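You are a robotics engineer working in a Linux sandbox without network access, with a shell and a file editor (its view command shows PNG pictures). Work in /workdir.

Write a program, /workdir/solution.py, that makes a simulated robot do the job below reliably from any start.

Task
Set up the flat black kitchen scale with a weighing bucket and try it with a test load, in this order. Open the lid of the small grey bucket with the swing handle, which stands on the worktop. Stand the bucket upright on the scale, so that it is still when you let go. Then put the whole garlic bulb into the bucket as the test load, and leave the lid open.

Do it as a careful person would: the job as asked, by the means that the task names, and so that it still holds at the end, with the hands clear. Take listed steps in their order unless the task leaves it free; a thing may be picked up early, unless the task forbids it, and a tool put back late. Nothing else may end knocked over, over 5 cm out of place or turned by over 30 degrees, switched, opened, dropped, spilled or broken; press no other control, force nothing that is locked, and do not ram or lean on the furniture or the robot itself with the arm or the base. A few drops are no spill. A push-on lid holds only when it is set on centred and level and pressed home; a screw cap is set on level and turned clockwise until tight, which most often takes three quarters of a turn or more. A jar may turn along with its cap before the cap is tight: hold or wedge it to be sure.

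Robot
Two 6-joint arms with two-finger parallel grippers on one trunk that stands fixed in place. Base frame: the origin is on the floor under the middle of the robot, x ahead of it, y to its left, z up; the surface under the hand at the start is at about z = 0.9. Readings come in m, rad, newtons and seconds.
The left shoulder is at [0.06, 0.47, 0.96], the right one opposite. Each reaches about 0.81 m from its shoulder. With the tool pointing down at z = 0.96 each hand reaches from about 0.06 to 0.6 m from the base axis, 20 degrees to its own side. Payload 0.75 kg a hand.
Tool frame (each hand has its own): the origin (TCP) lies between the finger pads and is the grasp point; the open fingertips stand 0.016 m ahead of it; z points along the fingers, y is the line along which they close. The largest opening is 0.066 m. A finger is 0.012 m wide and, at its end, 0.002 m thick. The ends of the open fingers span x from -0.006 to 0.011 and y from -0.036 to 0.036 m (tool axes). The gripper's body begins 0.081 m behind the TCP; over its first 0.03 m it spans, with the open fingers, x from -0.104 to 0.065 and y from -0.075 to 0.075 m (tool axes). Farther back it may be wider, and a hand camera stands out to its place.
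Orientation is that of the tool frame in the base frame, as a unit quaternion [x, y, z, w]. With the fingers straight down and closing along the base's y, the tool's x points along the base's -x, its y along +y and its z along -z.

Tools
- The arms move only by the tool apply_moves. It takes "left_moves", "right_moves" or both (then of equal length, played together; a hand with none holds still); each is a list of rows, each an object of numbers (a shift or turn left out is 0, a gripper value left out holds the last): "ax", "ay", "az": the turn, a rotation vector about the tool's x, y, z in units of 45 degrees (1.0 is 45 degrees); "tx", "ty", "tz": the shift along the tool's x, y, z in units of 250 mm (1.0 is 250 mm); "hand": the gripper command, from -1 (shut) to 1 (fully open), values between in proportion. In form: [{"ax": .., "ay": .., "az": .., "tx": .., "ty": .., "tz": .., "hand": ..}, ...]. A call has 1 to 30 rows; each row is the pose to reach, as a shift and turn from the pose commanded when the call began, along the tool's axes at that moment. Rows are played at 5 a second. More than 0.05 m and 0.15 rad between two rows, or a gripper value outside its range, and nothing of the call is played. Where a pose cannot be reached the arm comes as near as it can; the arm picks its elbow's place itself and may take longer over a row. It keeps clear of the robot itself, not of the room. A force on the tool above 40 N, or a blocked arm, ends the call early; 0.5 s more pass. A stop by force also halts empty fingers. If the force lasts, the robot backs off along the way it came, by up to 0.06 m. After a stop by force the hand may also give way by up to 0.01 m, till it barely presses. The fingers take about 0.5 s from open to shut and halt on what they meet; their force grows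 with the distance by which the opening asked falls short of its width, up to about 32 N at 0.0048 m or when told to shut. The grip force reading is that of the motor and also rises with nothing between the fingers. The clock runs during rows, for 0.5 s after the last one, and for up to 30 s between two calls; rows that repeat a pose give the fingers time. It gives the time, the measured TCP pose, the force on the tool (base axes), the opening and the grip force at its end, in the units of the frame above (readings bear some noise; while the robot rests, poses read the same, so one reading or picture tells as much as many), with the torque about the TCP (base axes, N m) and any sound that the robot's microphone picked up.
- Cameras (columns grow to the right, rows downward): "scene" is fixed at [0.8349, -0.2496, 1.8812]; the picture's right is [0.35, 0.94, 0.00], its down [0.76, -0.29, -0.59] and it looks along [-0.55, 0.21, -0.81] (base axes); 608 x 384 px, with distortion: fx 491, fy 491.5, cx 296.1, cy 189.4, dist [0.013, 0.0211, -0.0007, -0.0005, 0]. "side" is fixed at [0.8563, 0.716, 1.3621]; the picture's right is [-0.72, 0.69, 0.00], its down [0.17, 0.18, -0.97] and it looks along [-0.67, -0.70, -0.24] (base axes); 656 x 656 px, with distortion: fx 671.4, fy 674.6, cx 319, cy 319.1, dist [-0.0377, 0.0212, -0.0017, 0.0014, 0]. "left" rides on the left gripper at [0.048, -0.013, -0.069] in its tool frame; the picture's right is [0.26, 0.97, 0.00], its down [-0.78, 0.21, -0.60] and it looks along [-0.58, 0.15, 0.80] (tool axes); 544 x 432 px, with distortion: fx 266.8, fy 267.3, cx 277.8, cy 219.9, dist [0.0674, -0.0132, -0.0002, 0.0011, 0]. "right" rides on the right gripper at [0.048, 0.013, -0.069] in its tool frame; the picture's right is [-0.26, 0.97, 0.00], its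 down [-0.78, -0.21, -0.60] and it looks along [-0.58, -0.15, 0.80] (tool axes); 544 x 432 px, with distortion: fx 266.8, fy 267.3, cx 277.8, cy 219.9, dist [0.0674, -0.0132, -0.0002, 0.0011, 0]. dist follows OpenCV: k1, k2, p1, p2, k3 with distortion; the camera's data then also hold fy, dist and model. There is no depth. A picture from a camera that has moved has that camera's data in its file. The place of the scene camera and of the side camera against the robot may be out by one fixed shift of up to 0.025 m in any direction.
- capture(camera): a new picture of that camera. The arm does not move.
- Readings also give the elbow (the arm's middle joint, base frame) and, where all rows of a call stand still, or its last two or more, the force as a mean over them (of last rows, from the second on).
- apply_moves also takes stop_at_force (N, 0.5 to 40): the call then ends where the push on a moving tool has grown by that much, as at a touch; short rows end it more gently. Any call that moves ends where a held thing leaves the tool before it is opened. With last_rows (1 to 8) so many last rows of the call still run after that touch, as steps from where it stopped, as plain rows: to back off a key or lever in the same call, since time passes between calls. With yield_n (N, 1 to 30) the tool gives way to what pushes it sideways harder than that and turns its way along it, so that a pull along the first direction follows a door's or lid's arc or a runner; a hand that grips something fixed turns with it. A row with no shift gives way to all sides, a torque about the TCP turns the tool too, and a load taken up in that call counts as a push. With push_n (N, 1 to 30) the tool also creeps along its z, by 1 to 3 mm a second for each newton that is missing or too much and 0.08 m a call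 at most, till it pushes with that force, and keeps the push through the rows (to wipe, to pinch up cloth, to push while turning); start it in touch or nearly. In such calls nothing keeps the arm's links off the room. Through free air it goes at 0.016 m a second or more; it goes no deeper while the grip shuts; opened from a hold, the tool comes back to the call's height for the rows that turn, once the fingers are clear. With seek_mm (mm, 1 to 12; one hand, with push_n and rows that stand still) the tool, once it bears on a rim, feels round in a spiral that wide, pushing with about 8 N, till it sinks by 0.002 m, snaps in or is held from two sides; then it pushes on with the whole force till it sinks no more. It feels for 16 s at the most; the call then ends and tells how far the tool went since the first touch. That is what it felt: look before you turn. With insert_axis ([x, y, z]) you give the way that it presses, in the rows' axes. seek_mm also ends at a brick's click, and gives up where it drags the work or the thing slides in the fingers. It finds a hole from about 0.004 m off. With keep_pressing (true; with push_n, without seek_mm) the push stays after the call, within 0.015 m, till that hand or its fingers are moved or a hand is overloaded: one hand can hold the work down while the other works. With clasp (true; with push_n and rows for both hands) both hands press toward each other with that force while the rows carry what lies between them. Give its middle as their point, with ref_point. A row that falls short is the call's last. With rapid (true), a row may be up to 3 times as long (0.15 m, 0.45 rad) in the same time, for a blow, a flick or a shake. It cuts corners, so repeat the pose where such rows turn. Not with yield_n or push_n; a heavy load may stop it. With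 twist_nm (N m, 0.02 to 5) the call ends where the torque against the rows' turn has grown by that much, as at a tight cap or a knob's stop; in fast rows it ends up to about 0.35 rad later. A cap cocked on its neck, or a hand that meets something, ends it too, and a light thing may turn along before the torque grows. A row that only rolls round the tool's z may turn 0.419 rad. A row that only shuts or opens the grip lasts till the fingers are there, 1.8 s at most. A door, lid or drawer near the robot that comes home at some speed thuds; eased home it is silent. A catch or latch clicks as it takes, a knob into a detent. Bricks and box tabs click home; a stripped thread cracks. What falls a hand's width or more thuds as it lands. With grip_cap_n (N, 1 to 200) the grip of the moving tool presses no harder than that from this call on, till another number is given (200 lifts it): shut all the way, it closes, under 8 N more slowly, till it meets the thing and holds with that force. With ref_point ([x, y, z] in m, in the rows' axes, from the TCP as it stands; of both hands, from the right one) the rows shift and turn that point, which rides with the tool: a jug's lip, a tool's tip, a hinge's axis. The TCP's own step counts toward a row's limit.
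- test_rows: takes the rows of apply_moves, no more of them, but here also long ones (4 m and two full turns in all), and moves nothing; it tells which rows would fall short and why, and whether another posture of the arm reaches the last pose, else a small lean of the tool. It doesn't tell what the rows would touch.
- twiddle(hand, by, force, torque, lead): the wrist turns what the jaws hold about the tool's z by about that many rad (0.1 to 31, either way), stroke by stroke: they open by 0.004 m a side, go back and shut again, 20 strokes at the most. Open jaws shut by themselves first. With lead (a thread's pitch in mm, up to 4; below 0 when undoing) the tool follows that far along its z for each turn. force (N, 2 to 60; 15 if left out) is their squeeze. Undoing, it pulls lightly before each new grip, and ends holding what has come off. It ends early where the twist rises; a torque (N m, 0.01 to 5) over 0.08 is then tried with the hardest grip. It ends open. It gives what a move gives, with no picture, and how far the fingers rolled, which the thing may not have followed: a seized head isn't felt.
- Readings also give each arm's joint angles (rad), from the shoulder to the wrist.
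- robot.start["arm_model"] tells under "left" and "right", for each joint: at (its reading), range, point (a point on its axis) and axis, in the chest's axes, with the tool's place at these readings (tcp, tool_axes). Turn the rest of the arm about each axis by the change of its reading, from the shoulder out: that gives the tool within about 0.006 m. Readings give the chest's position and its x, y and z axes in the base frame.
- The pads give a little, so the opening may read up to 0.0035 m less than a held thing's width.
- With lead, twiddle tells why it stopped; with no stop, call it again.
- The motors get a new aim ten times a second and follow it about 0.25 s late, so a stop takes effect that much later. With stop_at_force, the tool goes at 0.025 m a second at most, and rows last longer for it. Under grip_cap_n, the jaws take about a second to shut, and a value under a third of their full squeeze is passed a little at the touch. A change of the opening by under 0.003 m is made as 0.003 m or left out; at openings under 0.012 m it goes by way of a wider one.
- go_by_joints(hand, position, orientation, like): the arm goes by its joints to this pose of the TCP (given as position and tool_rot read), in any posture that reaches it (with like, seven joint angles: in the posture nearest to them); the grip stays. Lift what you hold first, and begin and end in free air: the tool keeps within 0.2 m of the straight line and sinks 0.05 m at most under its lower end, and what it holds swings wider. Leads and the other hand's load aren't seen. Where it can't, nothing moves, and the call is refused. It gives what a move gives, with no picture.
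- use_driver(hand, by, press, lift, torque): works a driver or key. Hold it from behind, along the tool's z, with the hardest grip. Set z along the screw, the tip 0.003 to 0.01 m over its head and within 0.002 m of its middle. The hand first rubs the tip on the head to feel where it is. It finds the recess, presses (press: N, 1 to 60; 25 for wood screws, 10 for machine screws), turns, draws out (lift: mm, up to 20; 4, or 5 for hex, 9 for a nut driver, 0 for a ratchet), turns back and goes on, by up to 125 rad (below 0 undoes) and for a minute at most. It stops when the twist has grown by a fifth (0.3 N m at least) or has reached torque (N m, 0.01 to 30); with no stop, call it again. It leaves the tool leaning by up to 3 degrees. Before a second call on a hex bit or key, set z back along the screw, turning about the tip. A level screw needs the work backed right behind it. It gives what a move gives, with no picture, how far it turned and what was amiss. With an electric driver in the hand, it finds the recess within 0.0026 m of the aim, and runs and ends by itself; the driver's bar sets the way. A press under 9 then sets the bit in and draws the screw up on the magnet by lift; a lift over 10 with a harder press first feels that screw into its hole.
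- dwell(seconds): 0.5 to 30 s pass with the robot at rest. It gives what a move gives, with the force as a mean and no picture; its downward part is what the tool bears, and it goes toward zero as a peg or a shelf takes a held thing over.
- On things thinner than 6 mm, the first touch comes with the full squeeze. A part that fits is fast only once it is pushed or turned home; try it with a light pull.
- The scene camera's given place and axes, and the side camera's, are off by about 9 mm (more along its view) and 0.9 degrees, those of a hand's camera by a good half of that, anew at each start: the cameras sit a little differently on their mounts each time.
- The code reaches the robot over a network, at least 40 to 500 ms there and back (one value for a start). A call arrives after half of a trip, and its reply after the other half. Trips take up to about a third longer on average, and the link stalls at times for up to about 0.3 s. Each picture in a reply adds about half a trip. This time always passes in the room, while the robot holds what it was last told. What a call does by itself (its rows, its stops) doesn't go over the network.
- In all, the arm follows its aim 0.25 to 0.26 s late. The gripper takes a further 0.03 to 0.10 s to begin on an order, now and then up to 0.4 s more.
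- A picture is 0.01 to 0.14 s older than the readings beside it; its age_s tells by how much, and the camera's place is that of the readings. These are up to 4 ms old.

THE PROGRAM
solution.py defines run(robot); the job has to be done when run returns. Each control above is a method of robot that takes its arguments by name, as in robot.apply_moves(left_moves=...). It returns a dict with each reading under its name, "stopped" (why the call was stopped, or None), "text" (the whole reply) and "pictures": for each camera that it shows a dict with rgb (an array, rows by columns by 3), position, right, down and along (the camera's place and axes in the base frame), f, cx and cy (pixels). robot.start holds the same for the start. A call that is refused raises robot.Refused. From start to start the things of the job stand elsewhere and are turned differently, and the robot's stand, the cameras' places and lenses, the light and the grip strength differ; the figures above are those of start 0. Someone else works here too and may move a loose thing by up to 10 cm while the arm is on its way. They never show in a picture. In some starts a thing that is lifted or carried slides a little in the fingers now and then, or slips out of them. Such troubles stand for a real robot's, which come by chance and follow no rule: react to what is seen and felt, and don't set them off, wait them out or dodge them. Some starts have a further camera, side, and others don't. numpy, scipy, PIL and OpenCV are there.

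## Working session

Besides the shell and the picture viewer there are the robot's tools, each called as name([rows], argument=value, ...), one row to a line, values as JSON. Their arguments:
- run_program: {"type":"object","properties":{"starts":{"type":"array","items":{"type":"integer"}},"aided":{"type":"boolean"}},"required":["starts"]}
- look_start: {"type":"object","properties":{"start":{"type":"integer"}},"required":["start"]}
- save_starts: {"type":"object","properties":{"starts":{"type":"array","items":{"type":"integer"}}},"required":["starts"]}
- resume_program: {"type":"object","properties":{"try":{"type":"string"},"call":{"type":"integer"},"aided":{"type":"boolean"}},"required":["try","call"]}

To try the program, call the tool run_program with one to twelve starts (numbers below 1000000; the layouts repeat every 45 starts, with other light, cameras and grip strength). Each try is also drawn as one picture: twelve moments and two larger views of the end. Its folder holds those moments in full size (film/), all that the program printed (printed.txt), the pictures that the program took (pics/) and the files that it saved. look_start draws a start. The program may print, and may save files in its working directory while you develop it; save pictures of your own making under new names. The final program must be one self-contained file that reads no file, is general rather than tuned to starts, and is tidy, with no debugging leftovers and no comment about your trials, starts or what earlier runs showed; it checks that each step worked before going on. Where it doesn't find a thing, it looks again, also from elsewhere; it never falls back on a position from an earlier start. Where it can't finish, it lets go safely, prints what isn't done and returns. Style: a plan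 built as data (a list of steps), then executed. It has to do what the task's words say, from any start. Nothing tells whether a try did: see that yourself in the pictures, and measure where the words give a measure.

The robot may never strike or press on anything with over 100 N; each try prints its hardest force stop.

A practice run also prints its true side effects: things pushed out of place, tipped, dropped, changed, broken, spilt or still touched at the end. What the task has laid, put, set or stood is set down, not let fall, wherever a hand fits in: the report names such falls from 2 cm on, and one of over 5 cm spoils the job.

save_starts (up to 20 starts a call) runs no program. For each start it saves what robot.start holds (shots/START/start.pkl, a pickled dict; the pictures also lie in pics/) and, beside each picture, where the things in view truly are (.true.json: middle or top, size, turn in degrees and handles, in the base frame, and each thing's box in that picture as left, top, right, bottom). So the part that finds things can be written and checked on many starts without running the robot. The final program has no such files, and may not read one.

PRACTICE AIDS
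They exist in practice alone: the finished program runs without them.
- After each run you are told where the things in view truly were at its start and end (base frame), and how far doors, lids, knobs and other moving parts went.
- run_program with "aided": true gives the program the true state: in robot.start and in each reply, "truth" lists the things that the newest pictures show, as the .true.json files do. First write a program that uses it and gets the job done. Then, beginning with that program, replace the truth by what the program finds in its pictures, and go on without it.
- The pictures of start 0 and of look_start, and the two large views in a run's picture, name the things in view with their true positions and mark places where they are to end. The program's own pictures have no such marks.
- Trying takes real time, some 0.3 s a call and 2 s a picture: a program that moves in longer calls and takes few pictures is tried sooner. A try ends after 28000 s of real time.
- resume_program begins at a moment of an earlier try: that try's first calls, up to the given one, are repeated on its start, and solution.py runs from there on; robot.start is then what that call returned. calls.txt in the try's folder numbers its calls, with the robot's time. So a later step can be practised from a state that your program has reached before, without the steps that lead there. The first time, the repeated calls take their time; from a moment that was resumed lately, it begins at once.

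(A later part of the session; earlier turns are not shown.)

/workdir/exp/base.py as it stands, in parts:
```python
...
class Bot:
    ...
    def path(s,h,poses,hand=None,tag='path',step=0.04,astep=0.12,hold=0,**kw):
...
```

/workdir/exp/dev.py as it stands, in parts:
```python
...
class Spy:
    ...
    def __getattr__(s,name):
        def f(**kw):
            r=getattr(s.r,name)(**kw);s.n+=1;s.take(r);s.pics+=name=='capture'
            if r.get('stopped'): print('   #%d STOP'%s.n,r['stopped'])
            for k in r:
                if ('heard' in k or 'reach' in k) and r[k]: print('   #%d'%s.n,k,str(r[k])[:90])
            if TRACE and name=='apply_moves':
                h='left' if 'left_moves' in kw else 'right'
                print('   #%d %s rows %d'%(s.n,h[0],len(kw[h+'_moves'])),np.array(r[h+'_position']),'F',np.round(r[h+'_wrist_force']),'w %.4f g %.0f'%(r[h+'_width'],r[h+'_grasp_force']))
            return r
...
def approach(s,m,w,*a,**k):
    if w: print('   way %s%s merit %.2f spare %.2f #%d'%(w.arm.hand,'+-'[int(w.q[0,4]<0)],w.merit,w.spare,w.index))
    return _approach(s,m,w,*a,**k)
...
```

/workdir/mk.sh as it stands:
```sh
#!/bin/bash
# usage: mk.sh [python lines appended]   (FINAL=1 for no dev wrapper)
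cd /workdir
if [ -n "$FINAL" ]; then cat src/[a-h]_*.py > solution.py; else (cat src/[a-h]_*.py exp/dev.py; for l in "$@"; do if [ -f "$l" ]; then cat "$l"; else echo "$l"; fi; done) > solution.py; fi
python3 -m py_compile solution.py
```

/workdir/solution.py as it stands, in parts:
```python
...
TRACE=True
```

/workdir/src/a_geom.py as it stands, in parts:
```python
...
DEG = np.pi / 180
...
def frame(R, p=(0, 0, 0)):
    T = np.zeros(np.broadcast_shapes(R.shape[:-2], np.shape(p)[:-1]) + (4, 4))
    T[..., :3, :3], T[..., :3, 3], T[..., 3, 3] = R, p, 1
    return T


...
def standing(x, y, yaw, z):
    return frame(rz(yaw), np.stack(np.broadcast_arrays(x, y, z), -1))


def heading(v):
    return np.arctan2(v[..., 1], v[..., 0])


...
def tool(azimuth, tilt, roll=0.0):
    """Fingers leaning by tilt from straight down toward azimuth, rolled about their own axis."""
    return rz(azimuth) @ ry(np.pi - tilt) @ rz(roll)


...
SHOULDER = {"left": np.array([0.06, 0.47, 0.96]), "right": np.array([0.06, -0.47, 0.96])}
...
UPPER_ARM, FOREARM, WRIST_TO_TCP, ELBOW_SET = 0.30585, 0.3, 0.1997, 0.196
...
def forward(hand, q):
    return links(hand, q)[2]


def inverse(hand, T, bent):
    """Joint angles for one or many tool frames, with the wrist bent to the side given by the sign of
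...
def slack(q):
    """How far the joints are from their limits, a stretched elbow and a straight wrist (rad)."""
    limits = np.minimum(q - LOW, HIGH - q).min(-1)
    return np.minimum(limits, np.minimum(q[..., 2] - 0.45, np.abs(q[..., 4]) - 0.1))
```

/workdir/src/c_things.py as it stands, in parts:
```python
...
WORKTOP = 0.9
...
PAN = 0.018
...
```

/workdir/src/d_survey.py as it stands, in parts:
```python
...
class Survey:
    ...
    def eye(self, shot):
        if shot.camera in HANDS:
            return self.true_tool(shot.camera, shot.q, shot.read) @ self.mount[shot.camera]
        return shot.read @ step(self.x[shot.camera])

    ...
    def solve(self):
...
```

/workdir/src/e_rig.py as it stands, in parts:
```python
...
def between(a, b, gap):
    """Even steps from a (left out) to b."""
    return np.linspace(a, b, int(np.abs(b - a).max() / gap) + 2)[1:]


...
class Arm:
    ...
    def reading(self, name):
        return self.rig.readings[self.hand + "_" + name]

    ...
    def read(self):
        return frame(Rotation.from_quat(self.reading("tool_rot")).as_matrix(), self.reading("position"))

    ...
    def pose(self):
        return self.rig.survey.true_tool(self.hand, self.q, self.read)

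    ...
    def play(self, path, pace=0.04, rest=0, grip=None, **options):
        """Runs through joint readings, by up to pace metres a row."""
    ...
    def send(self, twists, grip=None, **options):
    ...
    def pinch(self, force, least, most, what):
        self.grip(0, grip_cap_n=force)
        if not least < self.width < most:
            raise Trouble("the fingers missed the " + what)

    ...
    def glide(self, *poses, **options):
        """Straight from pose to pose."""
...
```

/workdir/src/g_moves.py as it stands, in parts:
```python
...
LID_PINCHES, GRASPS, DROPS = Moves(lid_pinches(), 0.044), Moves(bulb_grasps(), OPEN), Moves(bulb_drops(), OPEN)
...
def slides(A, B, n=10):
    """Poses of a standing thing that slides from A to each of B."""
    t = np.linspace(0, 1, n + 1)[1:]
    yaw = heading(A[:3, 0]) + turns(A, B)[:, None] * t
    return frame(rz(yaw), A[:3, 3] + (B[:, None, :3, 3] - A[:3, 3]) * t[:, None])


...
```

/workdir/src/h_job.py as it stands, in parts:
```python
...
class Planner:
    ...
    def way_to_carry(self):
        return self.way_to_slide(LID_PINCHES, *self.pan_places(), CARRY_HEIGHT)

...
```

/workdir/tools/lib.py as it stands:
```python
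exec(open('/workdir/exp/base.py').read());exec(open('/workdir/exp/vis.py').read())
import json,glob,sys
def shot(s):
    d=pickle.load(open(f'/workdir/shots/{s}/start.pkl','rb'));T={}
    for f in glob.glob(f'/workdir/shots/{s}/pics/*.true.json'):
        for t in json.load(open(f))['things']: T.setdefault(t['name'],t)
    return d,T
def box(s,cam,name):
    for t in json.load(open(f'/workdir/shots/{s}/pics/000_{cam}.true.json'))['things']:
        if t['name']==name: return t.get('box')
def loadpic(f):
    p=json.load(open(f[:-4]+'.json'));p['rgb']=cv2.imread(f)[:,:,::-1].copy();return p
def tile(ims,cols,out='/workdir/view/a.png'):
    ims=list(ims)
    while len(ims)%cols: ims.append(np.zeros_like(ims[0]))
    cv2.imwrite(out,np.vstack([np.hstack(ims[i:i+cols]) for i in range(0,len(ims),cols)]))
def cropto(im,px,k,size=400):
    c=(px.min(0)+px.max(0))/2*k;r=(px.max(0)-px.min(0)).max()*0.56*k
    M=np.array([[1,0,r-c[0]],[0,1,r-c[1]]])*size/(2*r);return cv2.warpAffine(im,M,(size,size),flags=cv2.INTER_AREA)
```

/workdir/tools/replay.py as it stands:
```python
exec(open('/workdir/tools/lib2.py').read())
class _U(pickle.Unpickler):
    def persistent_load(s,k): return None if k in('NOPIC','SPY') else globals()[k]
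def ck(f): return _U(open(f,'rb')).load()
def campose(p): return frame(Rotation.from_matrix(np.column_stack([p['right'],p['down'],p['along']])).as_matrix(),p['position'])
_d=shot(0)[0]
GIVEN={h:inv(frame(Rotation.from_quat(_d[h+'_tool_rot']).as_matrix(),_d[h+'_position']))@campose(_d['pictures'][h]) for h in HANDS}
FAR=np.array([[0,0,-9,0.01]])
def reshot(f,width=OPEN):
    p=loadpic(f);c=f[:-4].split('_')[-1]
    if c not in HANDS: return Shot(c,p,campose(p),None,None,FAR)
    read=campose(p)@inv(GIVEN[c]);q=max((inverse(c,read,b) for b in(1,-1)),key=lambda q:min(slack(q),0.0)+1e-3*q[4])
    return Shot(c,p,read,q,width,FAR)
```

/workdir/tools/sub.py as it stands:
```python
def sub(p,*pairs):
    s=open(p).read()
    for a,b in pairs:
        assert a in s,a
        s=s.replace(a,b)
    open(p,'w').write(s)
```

```bash
cd /workdir && python3 - <<'E'
import re,glob,numpy as np
for d in ['runs/019_start6']+sorted(glob.glob('runs/021*')):
    step='';R={}
    for l in open(d+'/log.txt'):
        if not l.startswith(' '): step=l.split()[0]+l.split()[2][:3] if len(l.split())>2 else l
        m=re.match(r'\s+#(\d+) (\w) rows \d+ \[(.*?)\] F \[(.*?)\]',l)
        if m:
            F=np.linalg.norm([float(x) for x in m[4].split()]);R.setdefault(step,[]).append(F)
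    print(d[5:],' '.join('%s %d/%d'%(k,np.median(v),max(v)) for k,v in R.items()))
E
cat tools/t_plan.py tools/mock.py; cat tools/lay.py
```

```text
exec(open('tools/lib2.py').read())
import io,contextlib
LOG=[]
class Fake:
    def __init__(s): s.start={'pictures':{'scene':0}}
def put(R,h,q,w):
    T=forward(h,q);R.update({h+'_position':T[:3,3],h+'_tool_rot':Rotation.from_matrix(T[:3,:3]).as_quat(),h+'_joint angles':np.insert(q,2,0),h+'_width':w})
def init(s,robot):
    s.readings={};s.survey=Survey();s.fixed=['scene']
    for h in HANDS:
        put(s.readings,h,np.array([0,-.335,1.587,0,1.9,0]),.066);k=SENSE[h];a,r=unit([-.578,-k*.155,.801]),unit([-k*.259,.966,0]);r=unit(r-a*(a@r));s.survey.mount[h]=frame(np.column_stack([r,np.cross(a,r),a]),[.047,k*.0132,-.0695])
    s.arms={h:Arm(s,h) for h in HANDS}
Rig.__init__=init;Rig.shoot=lambda s,c:None
def play(s,path,pace=.04,rest=0,grip=None,**o):
    if path[-1][4]*s.goal[4]<0: LOG.append('~')
    s.goal=path[-1];put(s.rig.readings,s.hand,s.goal,s.width if grip is None else grip)
Arm.play=play
Arm.grip=lambda s,w,**o:put(s.rig.readings,s.hand,s.goal,w if w or not o else .054 if o['grip_cap_n']<100 else .012)
def watch(s,t,shot,states=None):
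    if states and STEP[0] in('swing_handle','pry_lid','raise_lid'): t.state=states[-1]
    return True
Scene.watch=watch;Job.see_hold=Job.check_catch=lambda s,a:setattr(s.bucket,'state',(max(AJAR,s.bucket.state[0]),s.bucket.state[1]));Scene.watch_garlic=lambda s,*a:True
STEP=[0];ap=Job.approach
NAMES={id(SWINGS):'A',id(PRIES):'B',id(LIFTS):'C',id(LID_PINCHES):'D',id(HANDLE_PINCHES[BACK]):'E',id(HANDLE_PINCHES[FRONT]):'Ef'}
def approach(s,m,w):
    if w: LOG.append('%s%s%s(%.2f/%.2f #%d)'%(NAMES[id(m)],w.arm.hand[0],'+-'[int(w.q[0,4]<0)],w.merit,w.spare,w.index))
    return ap(s,m,w)
Job.approach=approach
def go(W,S,g):
    job=Job(Fake());sc=job.scene;sc.site=S[:2,3];sc.expect(sc.scale,S);sc.expect(sc.bucket,W);sc.garlic=g;job.calibrated=True;tries=Counter();del LOG[:]
    while True:
        st=next((x for x in PLAN if not x.done(job)),None)
        if st is None: return True
        if tries[st.what]==4: return False
        tries[st.what]+=1;STEP[0]=st.do.__name__;job.states=[job.bucket.state]
        try:
            if STEP[0]=='load_garlic':
                a=job.planner.way_to_grasp(job.bucket.pose);b=a and job.planner.way_to_drop(job.bucket.pose,a.arm)
                if b: LOG.append('F(%.2f) G(%.2f z%.3f)'%(a.merit,b.merit,DROPS.paths[b.index,2,2,3]))
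            if STEP[0]=='check_result':
                a=job.planner.way_to(PEEKS);LOG.append('P'+(a.arm.hand[0]+'%.2f'%a.merit if a else '?'))
            st.do(job)
            if STEP[0] in('drag_bucket','carry_bucket'): P=job.bucket.pose;LOG.append('->%.2f,%.2f,%d'%(*(P[:2,3]-sc.site),heading(P[:3,1])/DEG))
        except Trouble as t: LOG.append('!'+str(t))
rng=np.random.default_rng(int(sys.argv[3]) if len(sys.argv)>3 else 0)
for s in range(int(sys.argv[1]),int(sys.argv[2])):
    d,T=shot(s%35);c=T['food waste caddy'];W=standing(*c['centre'][:2],(c['yaw']+180)*DEG,.9);S=standing(*T['kitchen scale pan']['top'][:2],0,.9);g=np.r_[T['garlic bulb']['centre'][:2],.92]
    if s>=35:
        while True:
            X=standing(*(W[:2,3]+rng.uniform(-.07,.07,2)),rng.uniform(0,7),.9);o=X[:2,3]-S[:2,3]
            if -.16<o[0]<.13 and -.33<o[1]<-.165: break
        W=X;g[:2]+=rng.uniform(-.05,.05,2);g[1]=max(g[1],S[1,3]+.12)
    t=time.time();ok=go(W,S,g);print(s,'OK' if ok else 'FAIL','tab%d'%(heading(W[:3,1])/DEG),*LOG,'%ds'%(time.time()-t),flush=True)
exec(open('tools/lib2.py').read())
import io,contextlib
LOG=[]
class Fake:
    def __init__(s): s.start={'pictures':{'scene':0}}
def put(R,h,q,w):
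    T=forward(h,q);R.update({h+'_position':T[:3,3],h+'_tool_rot':Rotation.from_matrix(T[:3,:3]).as_quat(),h+'_joint angles':np.insert(q,2,0),h+'_width':w})
def init(s,robot):
    s.readings={};s.survey=Survey();s.fixed=['scene']
    for h in HANDS:
        put(s.readings,h,np.array([0,-.335,1.587,0,1.9,0]),.066);k=SENSE[h];a,r=unit([-.578,-k*.155,.801]),unit([-k*.259,.966,0]);r=unit(r-a*(a@r));s.survey.mount[h]=frame(np.column_stack([r,np.cross(a,r),a]),[.047,k*.0132,-.0695])
    s.arms={h:Arm(s,h) for h in HANDS}
Rig.__init__=init;Rig.shoot=lambda s,c:None
def play(s,path,pace=.04,rest=0,grip=None,**o):
    if path[-1][4]*s.goal[4]<0: LOG.append('~')
    s.goal=path[-1];put(s.rig.readings,s.hand,s.goal,s.width if grip is None else grip)
Arm.play=play
Arm.grip=lambda s,w,**o:put(s.rig.readings,s.hand,s.goal,w if w or not o else .054 if o['grip_cap_n']<100 else .012)
def watch(s,t,shot,states=None):
    if states and STEP[0] in('swing_handle','pry_lid','raise_lid'): t.state=states[-1]
    return True
Scene.watch=watch;Job.hold_seen=lambda s,a,h:h;Scene.watch_garlic=lambda s,*a:True
STEP=[0];ap=Job.approach
NAMES={id(SWINGS):'A',id(PRIES):'B',id(LIFTS):'C',id(LID_PINCHES):'D',id(HANDLE_PINCHES[BACK]):'E',id(HANDLE_PINCHES[FRONT]):'Ef'}
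def approach(s,m,w):
    if w: LOG.append('%s%s%s(%.2f/%.2f #%d)'%(NAMES[id(m)],w.arm.hand[0],'+-'[int(w.q[0,4]<0)],w.merit,w.spare,w.index))
    return ap(s,m,w)
Job.approach=approach
exec(open('/workdir/tools/lib.py').read())
for s in range(35):
    d,T=shot(s);c=T['food waste caddy'];p=T['kitchen scale pan']['top'];g=T.get('garlic bulb',{}).get('centre',[0,0,0]);C=np.array(c['centre'][:2])
    dl=np.linalg.norm(C-SH('left')[:2]);dr=np.linalg.norm(C-SH('right')[:2])
    print('%2d caddy %.2f %5.2f tab %4d dL %.2f dR %.2f | scale %.2f %5.2f dL %.2f dR %.2f | garlic %.2f %.2f dL %.2f'%(s,*C,(c['yaw']-90+180)%360-180,dl,dr,*p[:2],np.linalg.norm(p[:2]-SH('left')[:2]),np.linalg.norm(p[:2]-SH('right')[:2]),*g[:2],np.linalg.norm(g[:2]-SH('left')[:2])))Traceback (most recent call last):
  File "<stdin>", line 4, in <module>
FileNotFoundError: [Errno 2] No such file or directory: 'runs/019_start6/log.txt'
```

```bash
cd /workdir && ls runs/019_start6 | head -20 | tr '\n' ' '; python3 - <<'E'
import re,glob,numpy as np
for d in sorted(glob.glob('runs/021*')):
    step='';R={}
    for l in open(d+'/log.txt'):
        if not l.startswith(' '): step=l.split()[0]+l.split()[2][:3] if len(l.split())>2 else l
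        m=re.match(r'\s+#(\d+) (\w) rows \d+ \[(.*?)\] F \[(.*?)\]',l)
        if m:
            F=np.linalg.norm([float(x) for x in m[4].split()]);R.setdefault(step,[]).append(F)
    print(d[5:],' '.join('%s %d/%d'%(k,np.median(v),max(v)) for k,v in R.items()))
E
python3 tools/lay.py | cut -c1-100
```

```text
calls.txt ck002.pkl ck029.pkl ck042.pkl ck061.pkl ck073.pkl ck105.pkl ck124.pkl film film.png pics printed.txt solution.py 021_start0 findthi 9/21 turnlid 10/28 swinghan 11/15 springlid 9/18 openlid 11/23 standbuc 16/33 putgar 15/33 checkres 14/21
021_start16 findthi 24/35 turnlid 12/19 swinghan 13/16 springlid 6/17 openlid 15/22 standbuc 21/38 putgar 13/18
021_start2 findthi 17/28 swinghan 15/23 springlid 7/17 openlid 17/26 turnlid 9/15 standbuc 13/26 putgar 9/18
021_start21 findthi 16/27 swinghan 9/18 springlid 7/17 openlid 20/26 turnlid 10/15 standbuc 16/34 putgar 8/27 checkres 15/27
021_start30 findthi 14/31 swinghan 10/17 springlid 7/16 openlid 11/24 standbuc 18/37 putgar 26/31 checkres 14/15
021_start9 findthi 15/28 swinghan 14/21 springlid 7/23 openlid 15/24 turnlid 12/14 standbuc 21/35 putgar 7/18 checkres 9/20
 0 caddy 0.40 -0.14 tab   95 dL 0.70 dR 0.48 | scale 0.51  0.06 dL 0.61 dR 0.69 | garlic 0.35 0.23 d
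 1 caddy 0.51 -0.07 tab   90 dL 0.70 dR 0.60 | scale 0.66  0.20 dL 0.66 dR 0.90 | garlic 0.69 0.43 d
 2 caddy 0.54 -0.19 tab -108 dL 0.81 dR 0.56 | scale 0.51  0.06 dL 0.61 dR 0.69 | garlic 0.40 0.19 d
 3 caddy 0.44 -0.17 tab -119 dL 0.74 dR 0.49 | scale 0.56  0.10 dL 0.62 dR 0.76 | garlic 0.62 0.33 d
 4 caddy 0.60 -0.18 tab   84 dL 0.85 dR 0.61 | scale 0.51  0.06 dL 0.61 dR 0.69 | garlic 0.32 0.27 d
 5 caddy 0.60 -0.19 tab   76 dL 0.85 dR 0.61 | scale 0.56  0.01 dL 0.68 dR 0.69 | garlic 0.49 0.29 d
 6 caddy 0.39 -0.06 tab  -89 dL 0.62 dR 0.52 | scale 0.51  0.15 dL 0.55 dR 0.77 | garlic 0.53 0.40 d
 7 caddy 0.37 -0.05 tab  -86 dL 0.60 dR 0.52 | scale 0.51  0.26 dL 0.50 dR 0.85 | garlic 0.56 0.49 d
 8 caddy 0.36 -0.07 tab -129 dL 0.62 dR 0.50 | scale 0.51  0.15 dL 0.55 dR 0.77 | garlic 0.38 0.30 d
 9 caddy 0.44 -0.02 tab   67 dL 0.62 dR 0.59 | scale 0.56  0.20 dL 0.57 dR 0.84 | garlic 0.36 0.30 d
10 caddy 0.47 -0.05 tab -168 dL 0.67 dR 0.59 | scale 0.51  0.15 dL 0.55 dR 0.77 | garlic 0.46 0.33 d
11 caddy 0.47  0.01 tab   67 dL 0.61 dR 0.63 | scale 0.51  0.20 dL 0.52 dR 0.81 | garlic 0.43 0.39 d
12 caddy 0.43 -0.12 tab  168 dL 0.70 dR 0.51 | scale 0.56  0.20 dL 0.57 dR 0.84 | garlic 0.38 0.37 d
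13 caddy 0.39 -0.09 tab -154 dL 0.65 dR 0.51 | scale 0.51  0.15 dL 0.55 dR 0.77 | garlic 0.56 0.34 d
14 caddy 0.48 -0.04 tab  108 dL 0.66 dR 0.61 | scale 0.56  0.20 dL 0.57 dR 0.84 | garlic 0.54 0.36 d
15 caddy 0.51 -0.11 tab  104 dL 0.73 dR 0.57 | scale 0.61  0.15 dL 0.64 dR 0.83 | garlic 0.43 0.26 d
16 caddy 0.61 -0.10 tab  -39 dL 0.79 dR 0.66 | scale 0.56  0.10 dL 0.62 dR 0.76 | garlic 0.43 0.31 d
17 caddy 0.44 -0.07 tab  -74 dL 0.66 dR 0.56 | scale 0.56  0.20 dL 0.57 dR 0.84 | garlic 0.54 0.40 d
18 caddy 0.48 -0.14 tab  107 dL 0.75 dR 0.53 | scale 0.61  0.06 dL 0.69 dR 0.76 | garlic 0.60 0.27 d
19 caddy 0.53 -0.05 tab  -70 dL 0.70 dR 0.63 | scale 0.51  0.15 dL 0.55 dR 0.77 | garlic 0.46 0.42 d
20 caddy 0.42 -0.21 tab -174 dL 0.77 dR 0.44 | scale 0.51  0.10 dL 0.58 dR 0.73 | garlic 0.31 0.22 d
21 caddy 0.51 -0.20 tab  -83 dL 0.81 dR 0.53 | scale 0.56  0.01 dL 0.68 dR 0.69 | garlic 0.39 0.25 d
22 caddy 0.54 -0.17 tab    7 dL 0.80 dR 0.56 | scale 0.51  0.06 dL 0.61 dR 0.69 | garlic 0.42 0.28 d
23 caddy 0.46 -0.10 tab  -71 dL 0.70 dR 0.54 | scale 0.56  0.10 dL 0.62 dR 0.76 | garlic 0.51 0.27 d
24 caddy 0.42 -0.10 tab -141 dL 0.67 dR 0.52 | scale 0.56  0.20 dL 0.57 dR 0.84 | garlic 0.55 0.34 d
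25 caddy 0.52  0.01 tab -105 dL 0.65 dR 0.67 | scale 0.51  0.20 dL 0.52 dR 0.81 | garlic 0.38 0.35 d
26 caddy 0.51 -0.17 tab  149 dL 0.78 dR 0.54 | scale 0.66  0.10 dL 0.70 dR 0.83 | garlic 0.55 0.28 d
27 caddy 0.44 -0.07 tab -165 dL 0.66 dR 0.55 | scale 0.51  0.15 dL 0.55 dR 0.77 | garlic 0.56 0.35 d
28 caddy 0.45 -0.07 tab  173 dL 0.66 dR 0.56 | scale 0.51  0.15 dL 0.55 dR 0.77 | garlic 0.47 0.35 d
29 caddy 0.63 -0.26 tab  -85 dL 0.93 dR 0.61 | scale 0.51 -0.04 dL 0.69 dR 0.62 | garlic 0.48 0.19 d
30 caddy 0.57 -0.26 tab  148 dL 0.89 dR 0.55 | scale 0.51 -0.04 dL 0.69 dR 0.62 | garlic 0.42 0.15 d
31 caddy 0.55 -0.17 tab  -97 dL 0.80 dR 0.58 | scale 0.66  0.10 dL 0.70 dR 0.83 | garlic 0.45 0.26 d
32 caddy 0.38 -0.12 tab  127 dL 0.67 dR 0.48 | scale 0.51  0.15 dL 0.55 dR 0.77 | garlic 0.33 0.28 d
33 caddy 0.48 -0.01 tab  160 dL 0.64 dR 0.63 | scale 0.56  0.20 dL 0.57 dR 0.84 | garlic 0.41 0.35 d
34 caddy 0.61 -0.22 tab  -95 dL 0.89 dR 0.61 | scale 0.51 -0.04 dL 0.69 dR 0.62 | garlic 0.42 0.12 d
```

```bash
cd /workdir && cat > exp/fric.py <<'E'
def HOOK(job):
    arm=job.rig.arms['left'];D=[]
    def rec(tag,before):
        D.append((tag,before,arm.q,arm.reading('wrist_force'),arm.reading('ft_torque')))
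    def qat(th):
        # wrist 0.25 over the shoulder, tool level and pointing outward
        d=2*0.303*np.cos(th/2);w=SHOULDER['left']+np.array([np.sqrt(d*d-.0625)*.707,-np.sqrt(d*d-.0625)*.707,.25])
        R=tool(-30*DEG,95*DEG,np.pi);return inverse('left',frame(R,w+WRIST_TO_TCP*R[:,2]),1)
    print(qat(1.0),slack(qat(1.0)))
    arm.play(between(arm.q,qat(1.3),0.02),rest=1)
    for pace in(0.004,0.012,0.035):
        out=[]
        for th in(1.0,0.8,0.65,0.5,0.4):
            s=''
            for a in(th,th+0.2):
                b=arm.q
                try: arm.play(between(arm.goal,qat(a),0.01),pace=pace)
                except Trouble: s+='!';arm.aim=arm.read
                rec((pace,a),b);s+='%d '%norm(arm.reading('wrist_force'))
            out.append('th%.2f %s'%(th,s))
            if s.count('!')>0: break
        print(pace,*out)
        try: arm.play(between(arm.goal,qat(1.3),0.01),pace=0.005)
        except Trouble: pass
    rng=np.random.default_rng(0)
    for k in range(16):
        b=arm.q
        try: arm.play(between(arm.goal,qat(1.2)+rng.uniform(-1,1,6)*[.1,.05,.05,.3,.3,.3]-[0,.1,0,0,0,0],0.02),pace=0.02)
        except Trouble: pass
        rec('r',b)
    pickle.dump(D,open('fric.pkl','wb'))
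E
./mk.sh exp/fric.py
```

```text
(no output)
```

run_program(starts=[21,16,9], aided=true)

```text
start 21: the program ran to its end; ended at 136 s after 53 calls; force stops 0; side effects: none; picture: runs/022_start21/film.png
truly, at the start (base frame, m): food waste caddy lid middle [0.513, -0.205, 1.065], turned to -0.0 degrees (shut 0.0, open 108.0); food waste caddy middle [0.513, -0.204, 0.979], turned 7.0 degrees; kitchen scale pan top [0.562, 0.005, 0.918], turned -90.0 degrees; garlic bulb middle [0.393, 0.249, 0.926], turned -6.0 degrees; dish brush middle [0.428, -0.65, 0.92], turned -90.0 degrees; baby corn middle [0.591, -0.411, 0.911], turned -85.0 degrees; green bean middle [0.606, -0.532, 0.929], turned 22.0 degrees; green bean middle [0.586, -0.557, 0.908], turned 88.0 degrees; baby corn middle [0.62, -0.428, 0.925], turned 19.0 degrees; baby corn middle [0.604, -0.408, 0.917], turned -84.0 degrees; green bean middle [0.597, -0.563, 0.908], turned -92.0 degrees; baby corn middle [0.628, -0.444, 0.922], turned 12.0 degrees; green bean middle [0.611, -0.573, 0.924], turned -152.0 degrees; green bean middle [0.629, -0.549, 0.933], turned 24.0 degrees; baby corn middle [0.617, -0.394, 0.91], turned -62.0 degrees; green bean middle [0.61, -0.554, 0.908], turned 97.0 degrees
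truly, at the end (base frame, m): food waste caddy lid middle [0.513, -0.205, 1.065], turned to -0.0 degrees (shut 0.0, open 108.0); food waste caddy middle [0.513, -0.204, 0.979], turned 7.0 degrees; kitchen scale pan top [0.562, 0.005, 0.918], turned -90.0 degrees; garlic bulb middle [0.393, 0.249, 0.926], turned -6.0 degrees; food waste caddy handle middle [0.504, -0.13, 1.025], turned to -94.0 degrees (shut -94.0, open 94.0); dish brush middle [0.428, -0.65, 0.92], turned -90.0 degrees; baby corn middle [0.591, -0.411, 0.911], turned -85.0 degrees; green bean middle [0.606, -0.532, 0.929], turned 22.0 degrees; green bean middle [0.586, -0.557, 0.908], turned 88.0 degrees; kitchen scale middle [0.544, 0.005, 0.909], turned -90.0 degrees; baby corn middle [0.62, -0.428, 0.925], turned 19.0 degrees; baby corn middle [0.604, -0.408, 0.917], turned -84.0 degrees; green bean middle [0.597, -0.563, 0.908], turned -92.0 degrees; baby corn middle [0.628, -0.444, 0.922], turned 12.0 degrees; kitchen scale tare button middle [0.458, -0.05, 0.919], slid to -0.0 (shut 0.0, open 0.002); green bean middle [0.611, -0.573, 0.924], turned -152.0 degrees
truly, parts that move: food waste caddy lid turns from 0 (shut) to 108 (open) degrees: -0 at the start, -0 to -0 on the way, -0 at the end; food waste caddy handle turns from -94 (shut) to 94 (open) degrees: -94 at the start, -94 to -94 on the way, -94 at the end; kitchen scale tare button slides from 0 (shut) to 2 (open) mm: -0 at the start, -0 to -0 on the way, -0 at the end; kettle lid turns from 0 (shut) to 82 (open) degrees: -0 at the start, -0 to -0 on the way, -0 at the end; kettle switch turns from 0 (shut) to 14 (open) degrees: 0 at the start, 0 to 0 on the way, 0 at the end
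END calls 53 pics 2 clock 136 cpu 1

start 16: the program ran to its end; ended at 134 s after 53 calls; force stops 0; side effects: none; picture: runs/022_start16/film.png
truly, at the start (base frame, m): food waste caddy lid middle [0.612, -0.103, 1.065], turned to -0.0 degrees (shut 0.0, open 108.0); food waste caddy middle [0.611, -0.102, 0.979], turned 51.0 degrees; kitchen scale pan top [0.562, 0.105, 0.918], turned -90.0 degrees; garlic bulb middle [0.433, 0.311, 0.926], turned -131.0 degrees; dish brush middle [0.428, -0.55, 0.92], turned -90.0 degrees; green bean middle [0.586, -0.457, 0.908], turned 88.0 degrees; green bean middle [0.606, -0.432, 0.929], turned 22.0 degrees; green bean middle [0.597, -0.463, 0.908], turned -92.0 degrees; green bean middle [0.611, -0.473, 0.924], turned -152.0 degrees; green bean middle [0.629, -0.449, 0.933], turned 24.0 degrees; green bean middle [0.623, -0.493, 0.921], turned 16.0 degrees; green bean middle [0.623, -0.501, 0.92], turned 18.0 degrees; green bean middle [0.61, -0.454, 0.908], turned 97.0 degrees; green bean middle [0.615, -0.457, 0.915], turned 126.0 degrees; green bean middle [0.63, -0.482, 0.93], turned -139.0 degrees; green bean middle [0.631, -0.483, 0.922], turned 12.0 degrees
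truly, at the end (base frame, m): food waste caddy lid middle [0.612, -0.103, 1.065], turned to -0.0 degrees (shut 0.0, open 108.0); food waste caddy middle [0.611, -0.102, 0.979], turned 51.0 degrees; kitchen scale pan top [0.562, 0.105, 0.918], turned -90.0 degrees; garlic bulb middle [0.433, 0.311, 0.926], turned -131.0 degrees; dish brush middle [0.428, -0.55, 0.92], turned -90.0 degrees; food waste caddy handle middle [0.554, -0.054, 1.025], turned to -94.0 degrees (shut -94.0, open 94.0); green bean middle [0.586, -0.457, 0.908], turned 88.0 degrees; kitchen scale tare button middle [0.458, 0.05, 0.919], slid to -0.0 (shut 0.0, open 0.002); kitchen scale middle [0.544, 0.105, 0.909], turned -90.0 degrees; green bean middle [0.606, -0.432, 0.929], turned 22.0 degrees; green bean middle [0.597, -0.463, 0.908], turned -92.0 degrees; green bean middle [0.611, -0.473, 0.924], turned -152.0 degrees; green bean middle [0.629, -0.449, 0.933], turned 24.0 degrees; green bean middle [0.623, -0.493, 0.921], turned 16.0 degrees; green bean middle [0.623, -0.501, 0.92], turned 18.0 degrees; green bean middle [0.61, -0.454, 0.908], turned 97.0 degrees
truly, parts that move: food waste caddy lid turns from 0 (shut) to 108 (open) degrees: -0 at the start, -0 to -0 on the way, -0 at the end; food waste caddy handle turns from -94 (shut) to 94 (open) degrees: -94 at the start, -94 to -94 on the way, -94 at the end; kitchen scale tare button slides from 0 (shut) to 2 (open) mm: -0 at the start, -0 to -0 on the way, -0 at the end; kettle lid turns from 0 (shut) to 82 (open) degrees: -0 at the start, -0 to -0 on the way, -0 at the end; kettle switch turns from 0 (shut) to 14 (open) degrees: 0 at the start, 0 to 0 on the way, 0 at the end
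END calls 53 pics 2 clock 134 cpu 1

start 9: the program ran to its end; ended at 131 s after 53 calls; force stops 0; side effects: none; picture: runs/022_start9/film.png
truly, at the start (base frame, m): food waste caddy lid middle [0.441, -0.016, 1.065], turned to -0.0 degrees (shut 0.0, open 108.0); food waste caddy middle [0.44, -0.017, 0.979], turned 157.0 degrees; kitchen scale pan top [0.562, 0.205, 0.918], turned -90.0 degrees; garlic bulb middle [0.364, 0.3, 0.926], turned 153.0 degrees; dish brush middle [0.428, -0.45, 0.92], turned -90.0 degrees; green bean middle [0.586, -0.357, 0.908], turned 88.0 degrees; tea towel middle [0.426, -0.75, 0.903], its own corners [[0.312, -0.917, 0.901], [0.317, -0.915, 0.903], [0.316, -0.908, 0.904], [0.316, -0.904, 0.906]], 27% lying open; green bean middle [0.611, -0.373, 0.924], turned -152.0 degrees; green bean middle [0.623, -0.401, 0.92], turned 18.0 degrees; green bean middle [0.597, -0.363, 0.908], turned -92.0 degrees; green bean middle [0.623, -0.393, 0.921], turned 16.0 degrees; green bean middle [0.606, -0.332, 0.929], turned 22.0 degrees; green bean middle [0.622, -0.425, 0.908], turned 175.0 degrees; green bean middle [0.63, -0.382, 0.93], turned -139.0 degrees; green bean middle [0.631, -0.383, 0.922], turned 12.0 degrees; green bean middle [0.61, -0.354, 0.908], turned 97.0 degrees
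truly, at the end (base frame, m): food waste caddy lid middle [0.441, -0.016, 1.065], turned to -0.0 degrees (shut 0.0, open 108.0); food waste caddy middle [0.44, -0.017, 0.979], turned 157.0 degrees; kitchen scale pan top [0.562, 0.205, 0.918], turned -90.0 degrees; garlic bulb middle [0.364, 0.3, 0.926], turned 153.0 degrees; dish brush middle [0.428, -0.45, 0.92], turned -90.0 degrees; food waste caddy handle middle [0.41, -0.085, 1.025], turned to -94.0 degrees (shut -94.0, open 94.0); kitchen scale tare button middle [0.458, 0.15, 0.919], slid to -0.0 (shut 0.0, open 0.002); kitchen scale middle [0.544, 0.205, 0.909], turned -90.0 degrees; green bean middle [0.586, -0.357, 0.908], turned 88.0 degrees; tea towel middle [0.426, -0.75, 0.903], its own corners [[0.312, -0.917, 0.901], [0.317, -0.915, 0.903], [0.316, -0.908, 0.904], [0.316, -0.904, 0.906]], 27% lying open; green bean middle [0.611, -0.373, 0.924], turned -152.0 degrees; green bean middle [0.623, -0.401, 0.92], turned 18.0 degrees; green bean middle [0.597, -0.363, 0.908], turned -92.0 degrees; green bean middle [0.623, -0.393, 0.921], turned 16.0 degrees; green bean middle [0.606, -0.332, 0.929], turned 22.0 degrees; green bean middle [0.622, -0.425, 0.908], turned 175.0 degrees
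truly, parts that move: food waste caddy lid turns from 0 (shut) to 108 (open) degrees: -0 at the start, -0 to -0 on the way, -0 at the end; kitchen scale tare button slides from 0 (shut) to 2 (open) mm: -0 at the start, -0 to -0 on the way, -0 at the end; food waste caddy handle turns from -94 (shut) to 94 (open) degrees: -94 at the start, -94 to -94 on the way, -94 at the end; kettle lid turns from 0 (shut) to 82 (open) degrees: -0 at the start, -0 to -0 on the way, -0 at the end; kettle switch turns from 0 (shut) to 14 (open) degrees: 0 at the start, 0 to 0 on the way, 0 at the end
END calls 53 pics 2 clock 131 cpu 1
```

```bash
cd /workdir; for s in 21 16 9; do cat runs/022_start$s/log.txt | cut -c1-200; done; cat > /tmp/f.py <<'E'
exec(open('/workdir/tools/lib2.py').read())
def jac(hand,q):
    T=forward(hand,q);J=[]
    for e in np.eye(6):
        U=forward(hand,q+1e-6*e);J.append(np.r_[U[:3,3]-T[:3,3],Rotation.from_matrix(U[:3,:3]@T[:3,:3].T).as_rotvec()]/1e-6)
    return np.array(J).T
for s in(21,16,9):
    D=pickle.load(open(f'/workdir/runs/022_start{s}/fric.pkl','rb'));print(s)
    A=[]
    for tag,b,q,F,M in D:
        tau=jac('left',q).T@np.r_[F,M]
        if tag!='r' and tag[0]==0.012 and s==21: print(tag,np.round(F),np.round(tau,2),np.round(q-b,2))
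        if tag=='r': A.append(tau*np.sign(q-b))
    print(np.round(np.median(A,0),2),np.round(np.min(A,0),2))
E
python3 /tmp/f.py
```

```text
[ 0.785  0.391  1.196 -1.948  0.281 -1.203] 0.1810206777325831
0.004 th1.00 13 20  th0.80 18 21  th0.65 18 21  th0.50 19 23  th0.40 21 22 
0.012 th1.00 19 19  th0.80 19 20  th0.65 19 21  th0.50 20 21  th0.40 20 21 
0.035 th1.00 18 20  th0.80 18 21  th0.65 18 21  th0.50 18 21  th0.40 20 20 
[ 0.785  0.391  1.196 -1.948  0.281 -1.203] 0.1810206777325831
0.004 th1.00 20 22  th0.80 19 23  th0.65 14 23  th0.50 20 24  th0.40 20 24 
0.012 th1.00 19 22  th0.80 16 22  th0.65 20 24  th0.50 21 24  th0.40 22 24 
0.035 th1.00 18 22  th0.80 19 22  th0.65 19 23  th0.50 20 23  th0.40 21 22 
[ 0.785  0.391  1.196 -1.948  0.281 -1.203] 0.1810206777325831
0.004 th1.00 16 20  th0.80 17 20  th0.65 17 20  th0.50 19 21  th0.40 19 22 
0.012 th1.00 16 19  th0.80 17 20  th0.65 16 20  th0.50 18 20  th0.40 18 21 
0.035 th1.00 15 19  th0.80 15 20  th0.65 18 21  th0.50 19 21  th0.40 18 22 
21
(0.012, 1.0) [-15.  12.  -3.] [-0.15 -3.4   0.96  0.14  0.97  0.02] [-0.    0.19 -0.28  0.24 -0.04 -0.25]
(0.012, 1.2) [ 15. -13.   3.] [ 0.52  3.89 -1.15 -0.07 -1.    0.09] [-0.   -0.12  0.17 -0.17  0.02  0.18]
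(0.012, 0.8) [-15.  12.  -2.] [-0.27 -4.2  -0.02 -0.05  1.16 -0.05] [-0.    0.25 -0.39  0.46 -0.04 -0.48]
(0.012, 1.0) [ 16. -13.   1.] [-0.09  5.31  0.15  0.07 -1.14  0.06] [ 0.   -0.12  0.2  -0.28  0.01  0.29]
(0.012, 0.65) [-13.  14.   2.] [-1.75 -6.28 -1.84 -0.27  1.4  -0.04] [ 0.    0.21 -0.34  0.49 -0.01 -0.51]
(0.012, 0.8500000000000001) [ 17. -14.  -1.] [-0.11  6.53  1.2   0.19 -1.16  0.06] [-0.   -0.11  0.2  -0.32 -0.    0.33]
(0.012, 0.5) [-12.  17.   2.] [-3.14 -6.71 -2.41 -0.44  0.89 -0.09] [-0.    0.2  -0.36  0.56  0.02 -0.58]
(0.012, 0.7) [ 14. -16.  -4.] [ 1.41  8.29  2.83  0.4  -0.79  0.1 ] [-0.   -0.12  0.21 -0.35 -0.02  0.36]
(0.012, 0.4) [-10.  18.   0.] [-4.3  -5.85 -2.15 -0.51  1.07 -0.1 ] [ 0.    0.17 -0.31  0.49  0.04 -0.52]
(0.012, 0.6000000000000001) [ 14. -16.  -3.] [ 1.46  7.78  2.76  0.43 -0.61  0.1 ] [ 0.   -0.1   0.19 -0.29 -0.03  0.31]
[-0.11 -2.39 -1.91 -0.11  0.05 -0.03] [-2.35 -4.3  -3.45 -0.59 -1.6  -0.13]
16
[-0.14 -3.14 -2.03 -0.16 -0.1   0.09] [-2.2  -4.85 -3.66 -0.57 -1.58 -0.1 ]
9
[ 0.02 -2.61 -1.75 -0.06 -0.2  -0.01] [-2.54 -4.39 -3.05 -0.63 -1.16 -0.13]
```

```bash
cd /workdir && cat > /tmp/f.py <<'E'
exec(open('/workdir/tools/replay.py').read())
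from scipy.optimize import least_squares
def jac(hand,q):
    T=forward(hand,q);J=[]
    for e in np.eye(6):
        U=forward(hand,q+1e-6*e);J.append(np.r_[U[:3,3]-T[:3,3],Rotation.from_matrix(U[:3,:3]@T[:3,:3].T).as_rotvec()]/1e-6)
    return np.array(J).T
def wrench(J,tau,lam,lam2):
    return np.linalg.solve(J@J.T+np.diag([lam**2]*3+[lam2**2]*3),J@tau)
P={}
for s in(21,16,9):
    D=pickle.load(open(f'/workdir/runs/022_start{s}/fric.pkl','rb'))
    D=[(jac('left',q),np.clip((q-b)/0.01,-1,1),np.r_[F,M]) for tag,b,q,F,M in D]
    def res(x): return np.concatenate([(wrench(J,-x[:6]*sg,*x[6:])-w)*[1,1,1,5,5,5] for J,sg,w in D])
    r=least_squares(res,[1,3,2,.3,.3,.1,.03,.03],loss='soft_l1',f_scale=2);P[s]=r.x;print(s,np.round(r.x,3),'rms %.1f'%np.sqrt(np.mean(r.fun**2)))
n,T,job=ck('runs/021_start21/ck093.pkl') if os.path.exists('runs/021_start21/ck093.pkl') else ck(sorted(glob.glob('runs/021_start21/ck09*.pkl'))[0])
way,place=job.planner.way_to_carry();x=P[21]
for q in way.q[[0,1,2,3,6,9,12]]:
    J=jac('left',q);w=[norm(wrench(J,x[:6]*np.array(sg),*x[6:])[:3]) for sg in product((-1,1),repeat=6)]
    print(np.round(q,2),'worst %.0f'%max(w))
E
python3 /tmp/f.py
```

```text
21 [0.016 4.335 2.403 0.468 1.149 0.295 0.105 1.559] rms 2.1
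16 [    -0.112      7.041      3.741     -0.786     -2.01  -12043.597      0.162    464.438] rms 2.2
9 [-0.26   4.617  2.495  0.553  0.909  0.33  -0.117  1.712] rms 2.0
[ 1.14  0.17  1.6  -1.77  0.66 -0.93] worst 18
[ 1.08  0.31  1.41 -1.73  0.58 -1.  ] worst 19
[ 0.97  0.66  0.84 -1.36  0.47 -1.42] worst 20
[ 0.95  0.62  0.83 -1.26  0.49 -1.54] worst 20
[ 0.88  0.47  1.06 -1.41  0.48 -1.36] worst 20
[ 0.81  0.37  1.21 -1.5   0.47 -1.26] worst 20
[ 0.73  0.28  1.32 -1.55  0.46 -1.2 ] worst 19
```

```bash
cd /workdir && for s in 30 16 9 0; do echo == $s; awk '/^stand the/{p=1} /^put the/{p=0} p' runs/021_start$s/log.txt | grep " rows \|way" | awk '/g 3[0-9]|g 2[0-9]|way/' | sed -E 's/ 0\./ ./g; s/ +/ /g; s/ w .*//; s/rows //' | tr '\n' ';'; echo; done; echo; awk '/^stand the/{c++} c>=5' runs/021_start21/log.txt | grep -v "taken\|joints allow\|mean force\|stops so far\| slit \| clock \|stopped in row.*)  *the" | grep "way\|STOP\|est \|^[a-z]\|^  [a-z]\|g 3" | sed -E 's/ 0\./ ./g; s/ +/ /g; s/ w .*//; s/ cpu.*//' | cut -c1-120
```

```text
== 30
 way right+ merit .11 spare .32 #13; #91 r 3 [ .676 -0.312 1.166] F [-19. . .]; #92 r 9 [ .681 -0.312 1.2 ] F [-23. 2. -10.]; #93 r 1 [ .681 -0.314 1.203] F [37. -1. 4.]; #94 r 1 [ .678 -0.314 1.211] F [10. . -8.]; #95 r 27 [ .603 -0.106 1.206] F [25. 9. -1.]; #99 r 3 [ .602 -0.105 1.192] F [26. 10. .]; #100 r 1 [ .6 -0.105 1.196] F [15. 8. -6.]; #102 r 6 [ .598 -0.105 1.188] F [11. 7. -2.]; #103 r 8 [ .598 -0.105 1.185] F [7. 1. 4.];
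== 16
 way left+ merit .26 spare .35 #8; #105 l 3 [0.438 .036 1.175] F [-11. 19. -3.]; #106 l 9 [0.439 .037 1.209] F [-14. 28. -22.]; #107 l 1 [0.439 .037 1.213] F [-11. 19. -19.]; #108 l 28 [0.558 .216 1.209] F [ 19. -16. 8.]; #111 l 2 [0.557 .218 1.202] F [ 20. -15. 6.]; #112 l 1 [0.555 .218 1.204] F [ 18. -15. 4.]; #114 l 3 [0.555 .219 1.193] F [ 20. -14. 5.]; #115 l 6 [0.556 .22 1.194] F [ 17. -12. 8.];
== 9
 way left- merit .26 spare .35 #9; #101 l 3 [ .353 -0.085 1.167] F [-7. 20. -3.]; #102 l 9 [ .354 -0.088 1.2 ] F [ -8. 26. -19.]; #103 l 1 [ .353 -0.084 1.216] F [ 2. -5. -2.]; #104 l 1 [ .354 -0.091 1.195] F [ 10. -33. 10.]; #105 l 1 [ .353 -0.088 1.208] F [ 7. -26. 6.]; #106 l 30 [0.519 .1 1.216] F [-15. 19. -19.]; #109 l 4 [0.519 .097 1.201] F [ 5. -7. 4.]; #111 l 4 [0.518 .095 1.188] F [ 18. -22. 8.]; #112 l 6 [0.518 .096 1.188] F [ 11. -15. 7.];
== 0
 way right- merit .24 spare .34 #11; #108 r 3 [ .561 -0.222 1.169] F [-12. -1. .]; #109 r 8 [ .56 -0.228 1.206] F [-15. -1. -14.]; #110 r 1 [ .56 -0.226 1.214] F [-15. -3. -13.]; #111 r 23 [ .579 -0.027 1.203] F [-22. -16. -15.]; #116 r 5 [ .579 -0.025 1.185] F [27. 19. 6.]; #117 r 1 [ .581 -0.034 1.193] F [28. 17. 5.]; #118 r 1 [ .579 -0.035 1.194] F [28. 16. 4.]; #120 r 3 [ .578 -0.034 1.184] F [26. 17. 5.]; #121 r 9 [ .577 -0.035 1.185] F [8. 5. .];

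stand the bucket on the scale
 way left+ merit .25 spare .35 #12
 #187 est .523 -0.124 .911 tab -112 lid 108 handle -94 | TRUE .525 -0.138 .894 tab -112 tilt 10 lid 108.0 handle 94.0
 the left arm can't follow a straight way
turn the lid toward a hand that reaches the scale
 way right+ merit .00 spare .35 #26
 #200 r rows 3 [ .408 -0.16 1.033] F [-5. -7. 1.]
 #201 r rows 16 [ .33 -0.174 1.032] F [ 6. 14. -1.]
 #206 est .448 -0.179 .900 tab -122 lid 108 handle -94 | TRUE .451 -0.180 .900 tab -123 tilt 0 lid 108.0 handle 94.0
stand the bucket on the scale
 way left- merit .22 spare .34 #12
 #209 est .448 -0.179 .900 tab -122 lid 108 handle -94 | TRUE .451 -0.180 .900 tab -123 tilt 0 lid 108.0 handle 94.0
 the left arm took another posture
stand the bucket on the scale
 way left- merit .23 spare .34 #12
 #222 l rows 3 [ .502 -0.071 1.17 ] F [-10. 15. -0.]
 #223 l rows 9 [ .498 -0.071 1.208] F [-10. 20. -9.]
 #224 l rows 1 [ .502 -0.072 1.208] F [-13. 21. -8.]
 #225 l rows 1 [ .503 -0.072 1.21 ] F [ 12. -23. -3.]
 #226 l rows 1 [ .502 -0.071 1.21 ] F [ 13. -25. -3.]
 #227 l rows 27 [0.582 .126 1.21 ] F [ 15. -12. -4.]
 #230 l rows 4 [0.579 .126 1.196] F [ 20. -15. -2.]
 #231 l rows 1 [0.577 .128 1.196] F [ 10. -10. -6.]
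 #232 l rows 1 [0.576 .127 1.199] F [-1. 2. -8.]
 #234 l rows 7 [0.577 .128 1.197] F [-0. -3. 3.]
 #235 l rows 8 [0.576 .128 1.186] F [-2. 5. 2.]
 #239 est .559 .005 .918 tab -104 lid 108 handle -94 | TRUE .560 .004 .918 tab -104 tilt 0 lid 108.0 handle 94.0
put the garlic into the bucket
 #262 est .559 .005 .918 tab -104 lid 108 handle -94 | TRUE .560 .004 .918 tab -104 tilt 0 lid 108.0 handle 94.0
check the result and clear the hands
 #271 est .558 .006 .918 tab -104 lid 108 handle -94 | TRUE .560 .004 .918 tab -104 tilt 0 lid 108.0 handle 94.0
```

```bash
cd /workdir && ls runs/021_start21/ck* | tr '\n' ' '; python3 - <<'E'
import sys;sys.path.insert(0,'/workdir/tools')
from sub import sub
sub('exp/dev.py',("            if TRACE and name","""            if name=='apply_moves':
                h='left' if 'left_moves' in kw else 'right'
                pickle.dump((s.n,h,np.delete(r[h+'_joint angles'],2),np.r_[r[h+'_wrist_force'],r[h+'_ft_torque']],r[h+'_width'],r[h+'_grasp_force'],bool(r.get('stopped'))),open('moves.pkl','ab'))
            if TRACE and name"""),("print('   #%d STOP'%s.n,r['stopped'])","print('   #%d STOP'%s.n,r['stopped'].split('(the read')[0][11:])"))
E
cat > exp/fric2.py <<'E'
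def HOOK(job):
    way,place=job.planner.way_to_carry();arm,path=job.approach(LID_PINCHES,way)
    arm.glide(path[2],pace=0.012);arm.pinch(200,0.006,0.02,'lid');hold=LID_PINCHES.paths[way.index,2]
    W=arm.pose@inv(hold);z=WORKTOP+PAN+0.035
    lifted,over=(standing(*T[:2,3],heading(T[:3,0]),z) for T in(W,place));mid=slides(lifted,over[None])[0][1]
    def go(T,pace):
        for k in range(4):
            try: arm.glide(T@hold,pace=pace,rest=1);print(' ok',pace,np.round(arm.pose[:3,3]-(T@hold)[:3,3],3),'F %.0f'%norm(arm.reading('wrist_force')),np.round(arm.q[1:3],2));return
            except Trouble:
                a=arm.read;arm.send([np.zeros(6)]*3);print(' stop',pace,'sag after',np.round(arm.read[:3,3]-a[:3,3],4));arm.aim=a
    go(lifted,0.004)
    for pace in(0.002,0.005,0.012,0.02):
        for k in range(2):
            go(mid,pace);go(lifted,pace)
    go(W,0.004)
E
./mk.sh "RESUME='/workdir/runs/021_start21/ck093.pkl'" exp/fric2.py
```

```text
runs/021_start21/ck002.pkl runs/021_start21/ck037.pkl runs/021_start21/ck050.pkl runs/021_start21/ck066.pkl runs/021_start21/ck078.pkl runs/021_start21/ck093.pkl runs/021_start21/ck114.pkl runs/021_start21/ck135.pkl runs/021_start21/ck152.pkl runs/021_start21/ck175.pkl runs/021_start21/ck189.pkl runs/021_start21/ck206.pkl runs/021_start21/ck209.pkl runs/021_start21/ck239.pkl runs/021_start21/ck262.pkl 
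```

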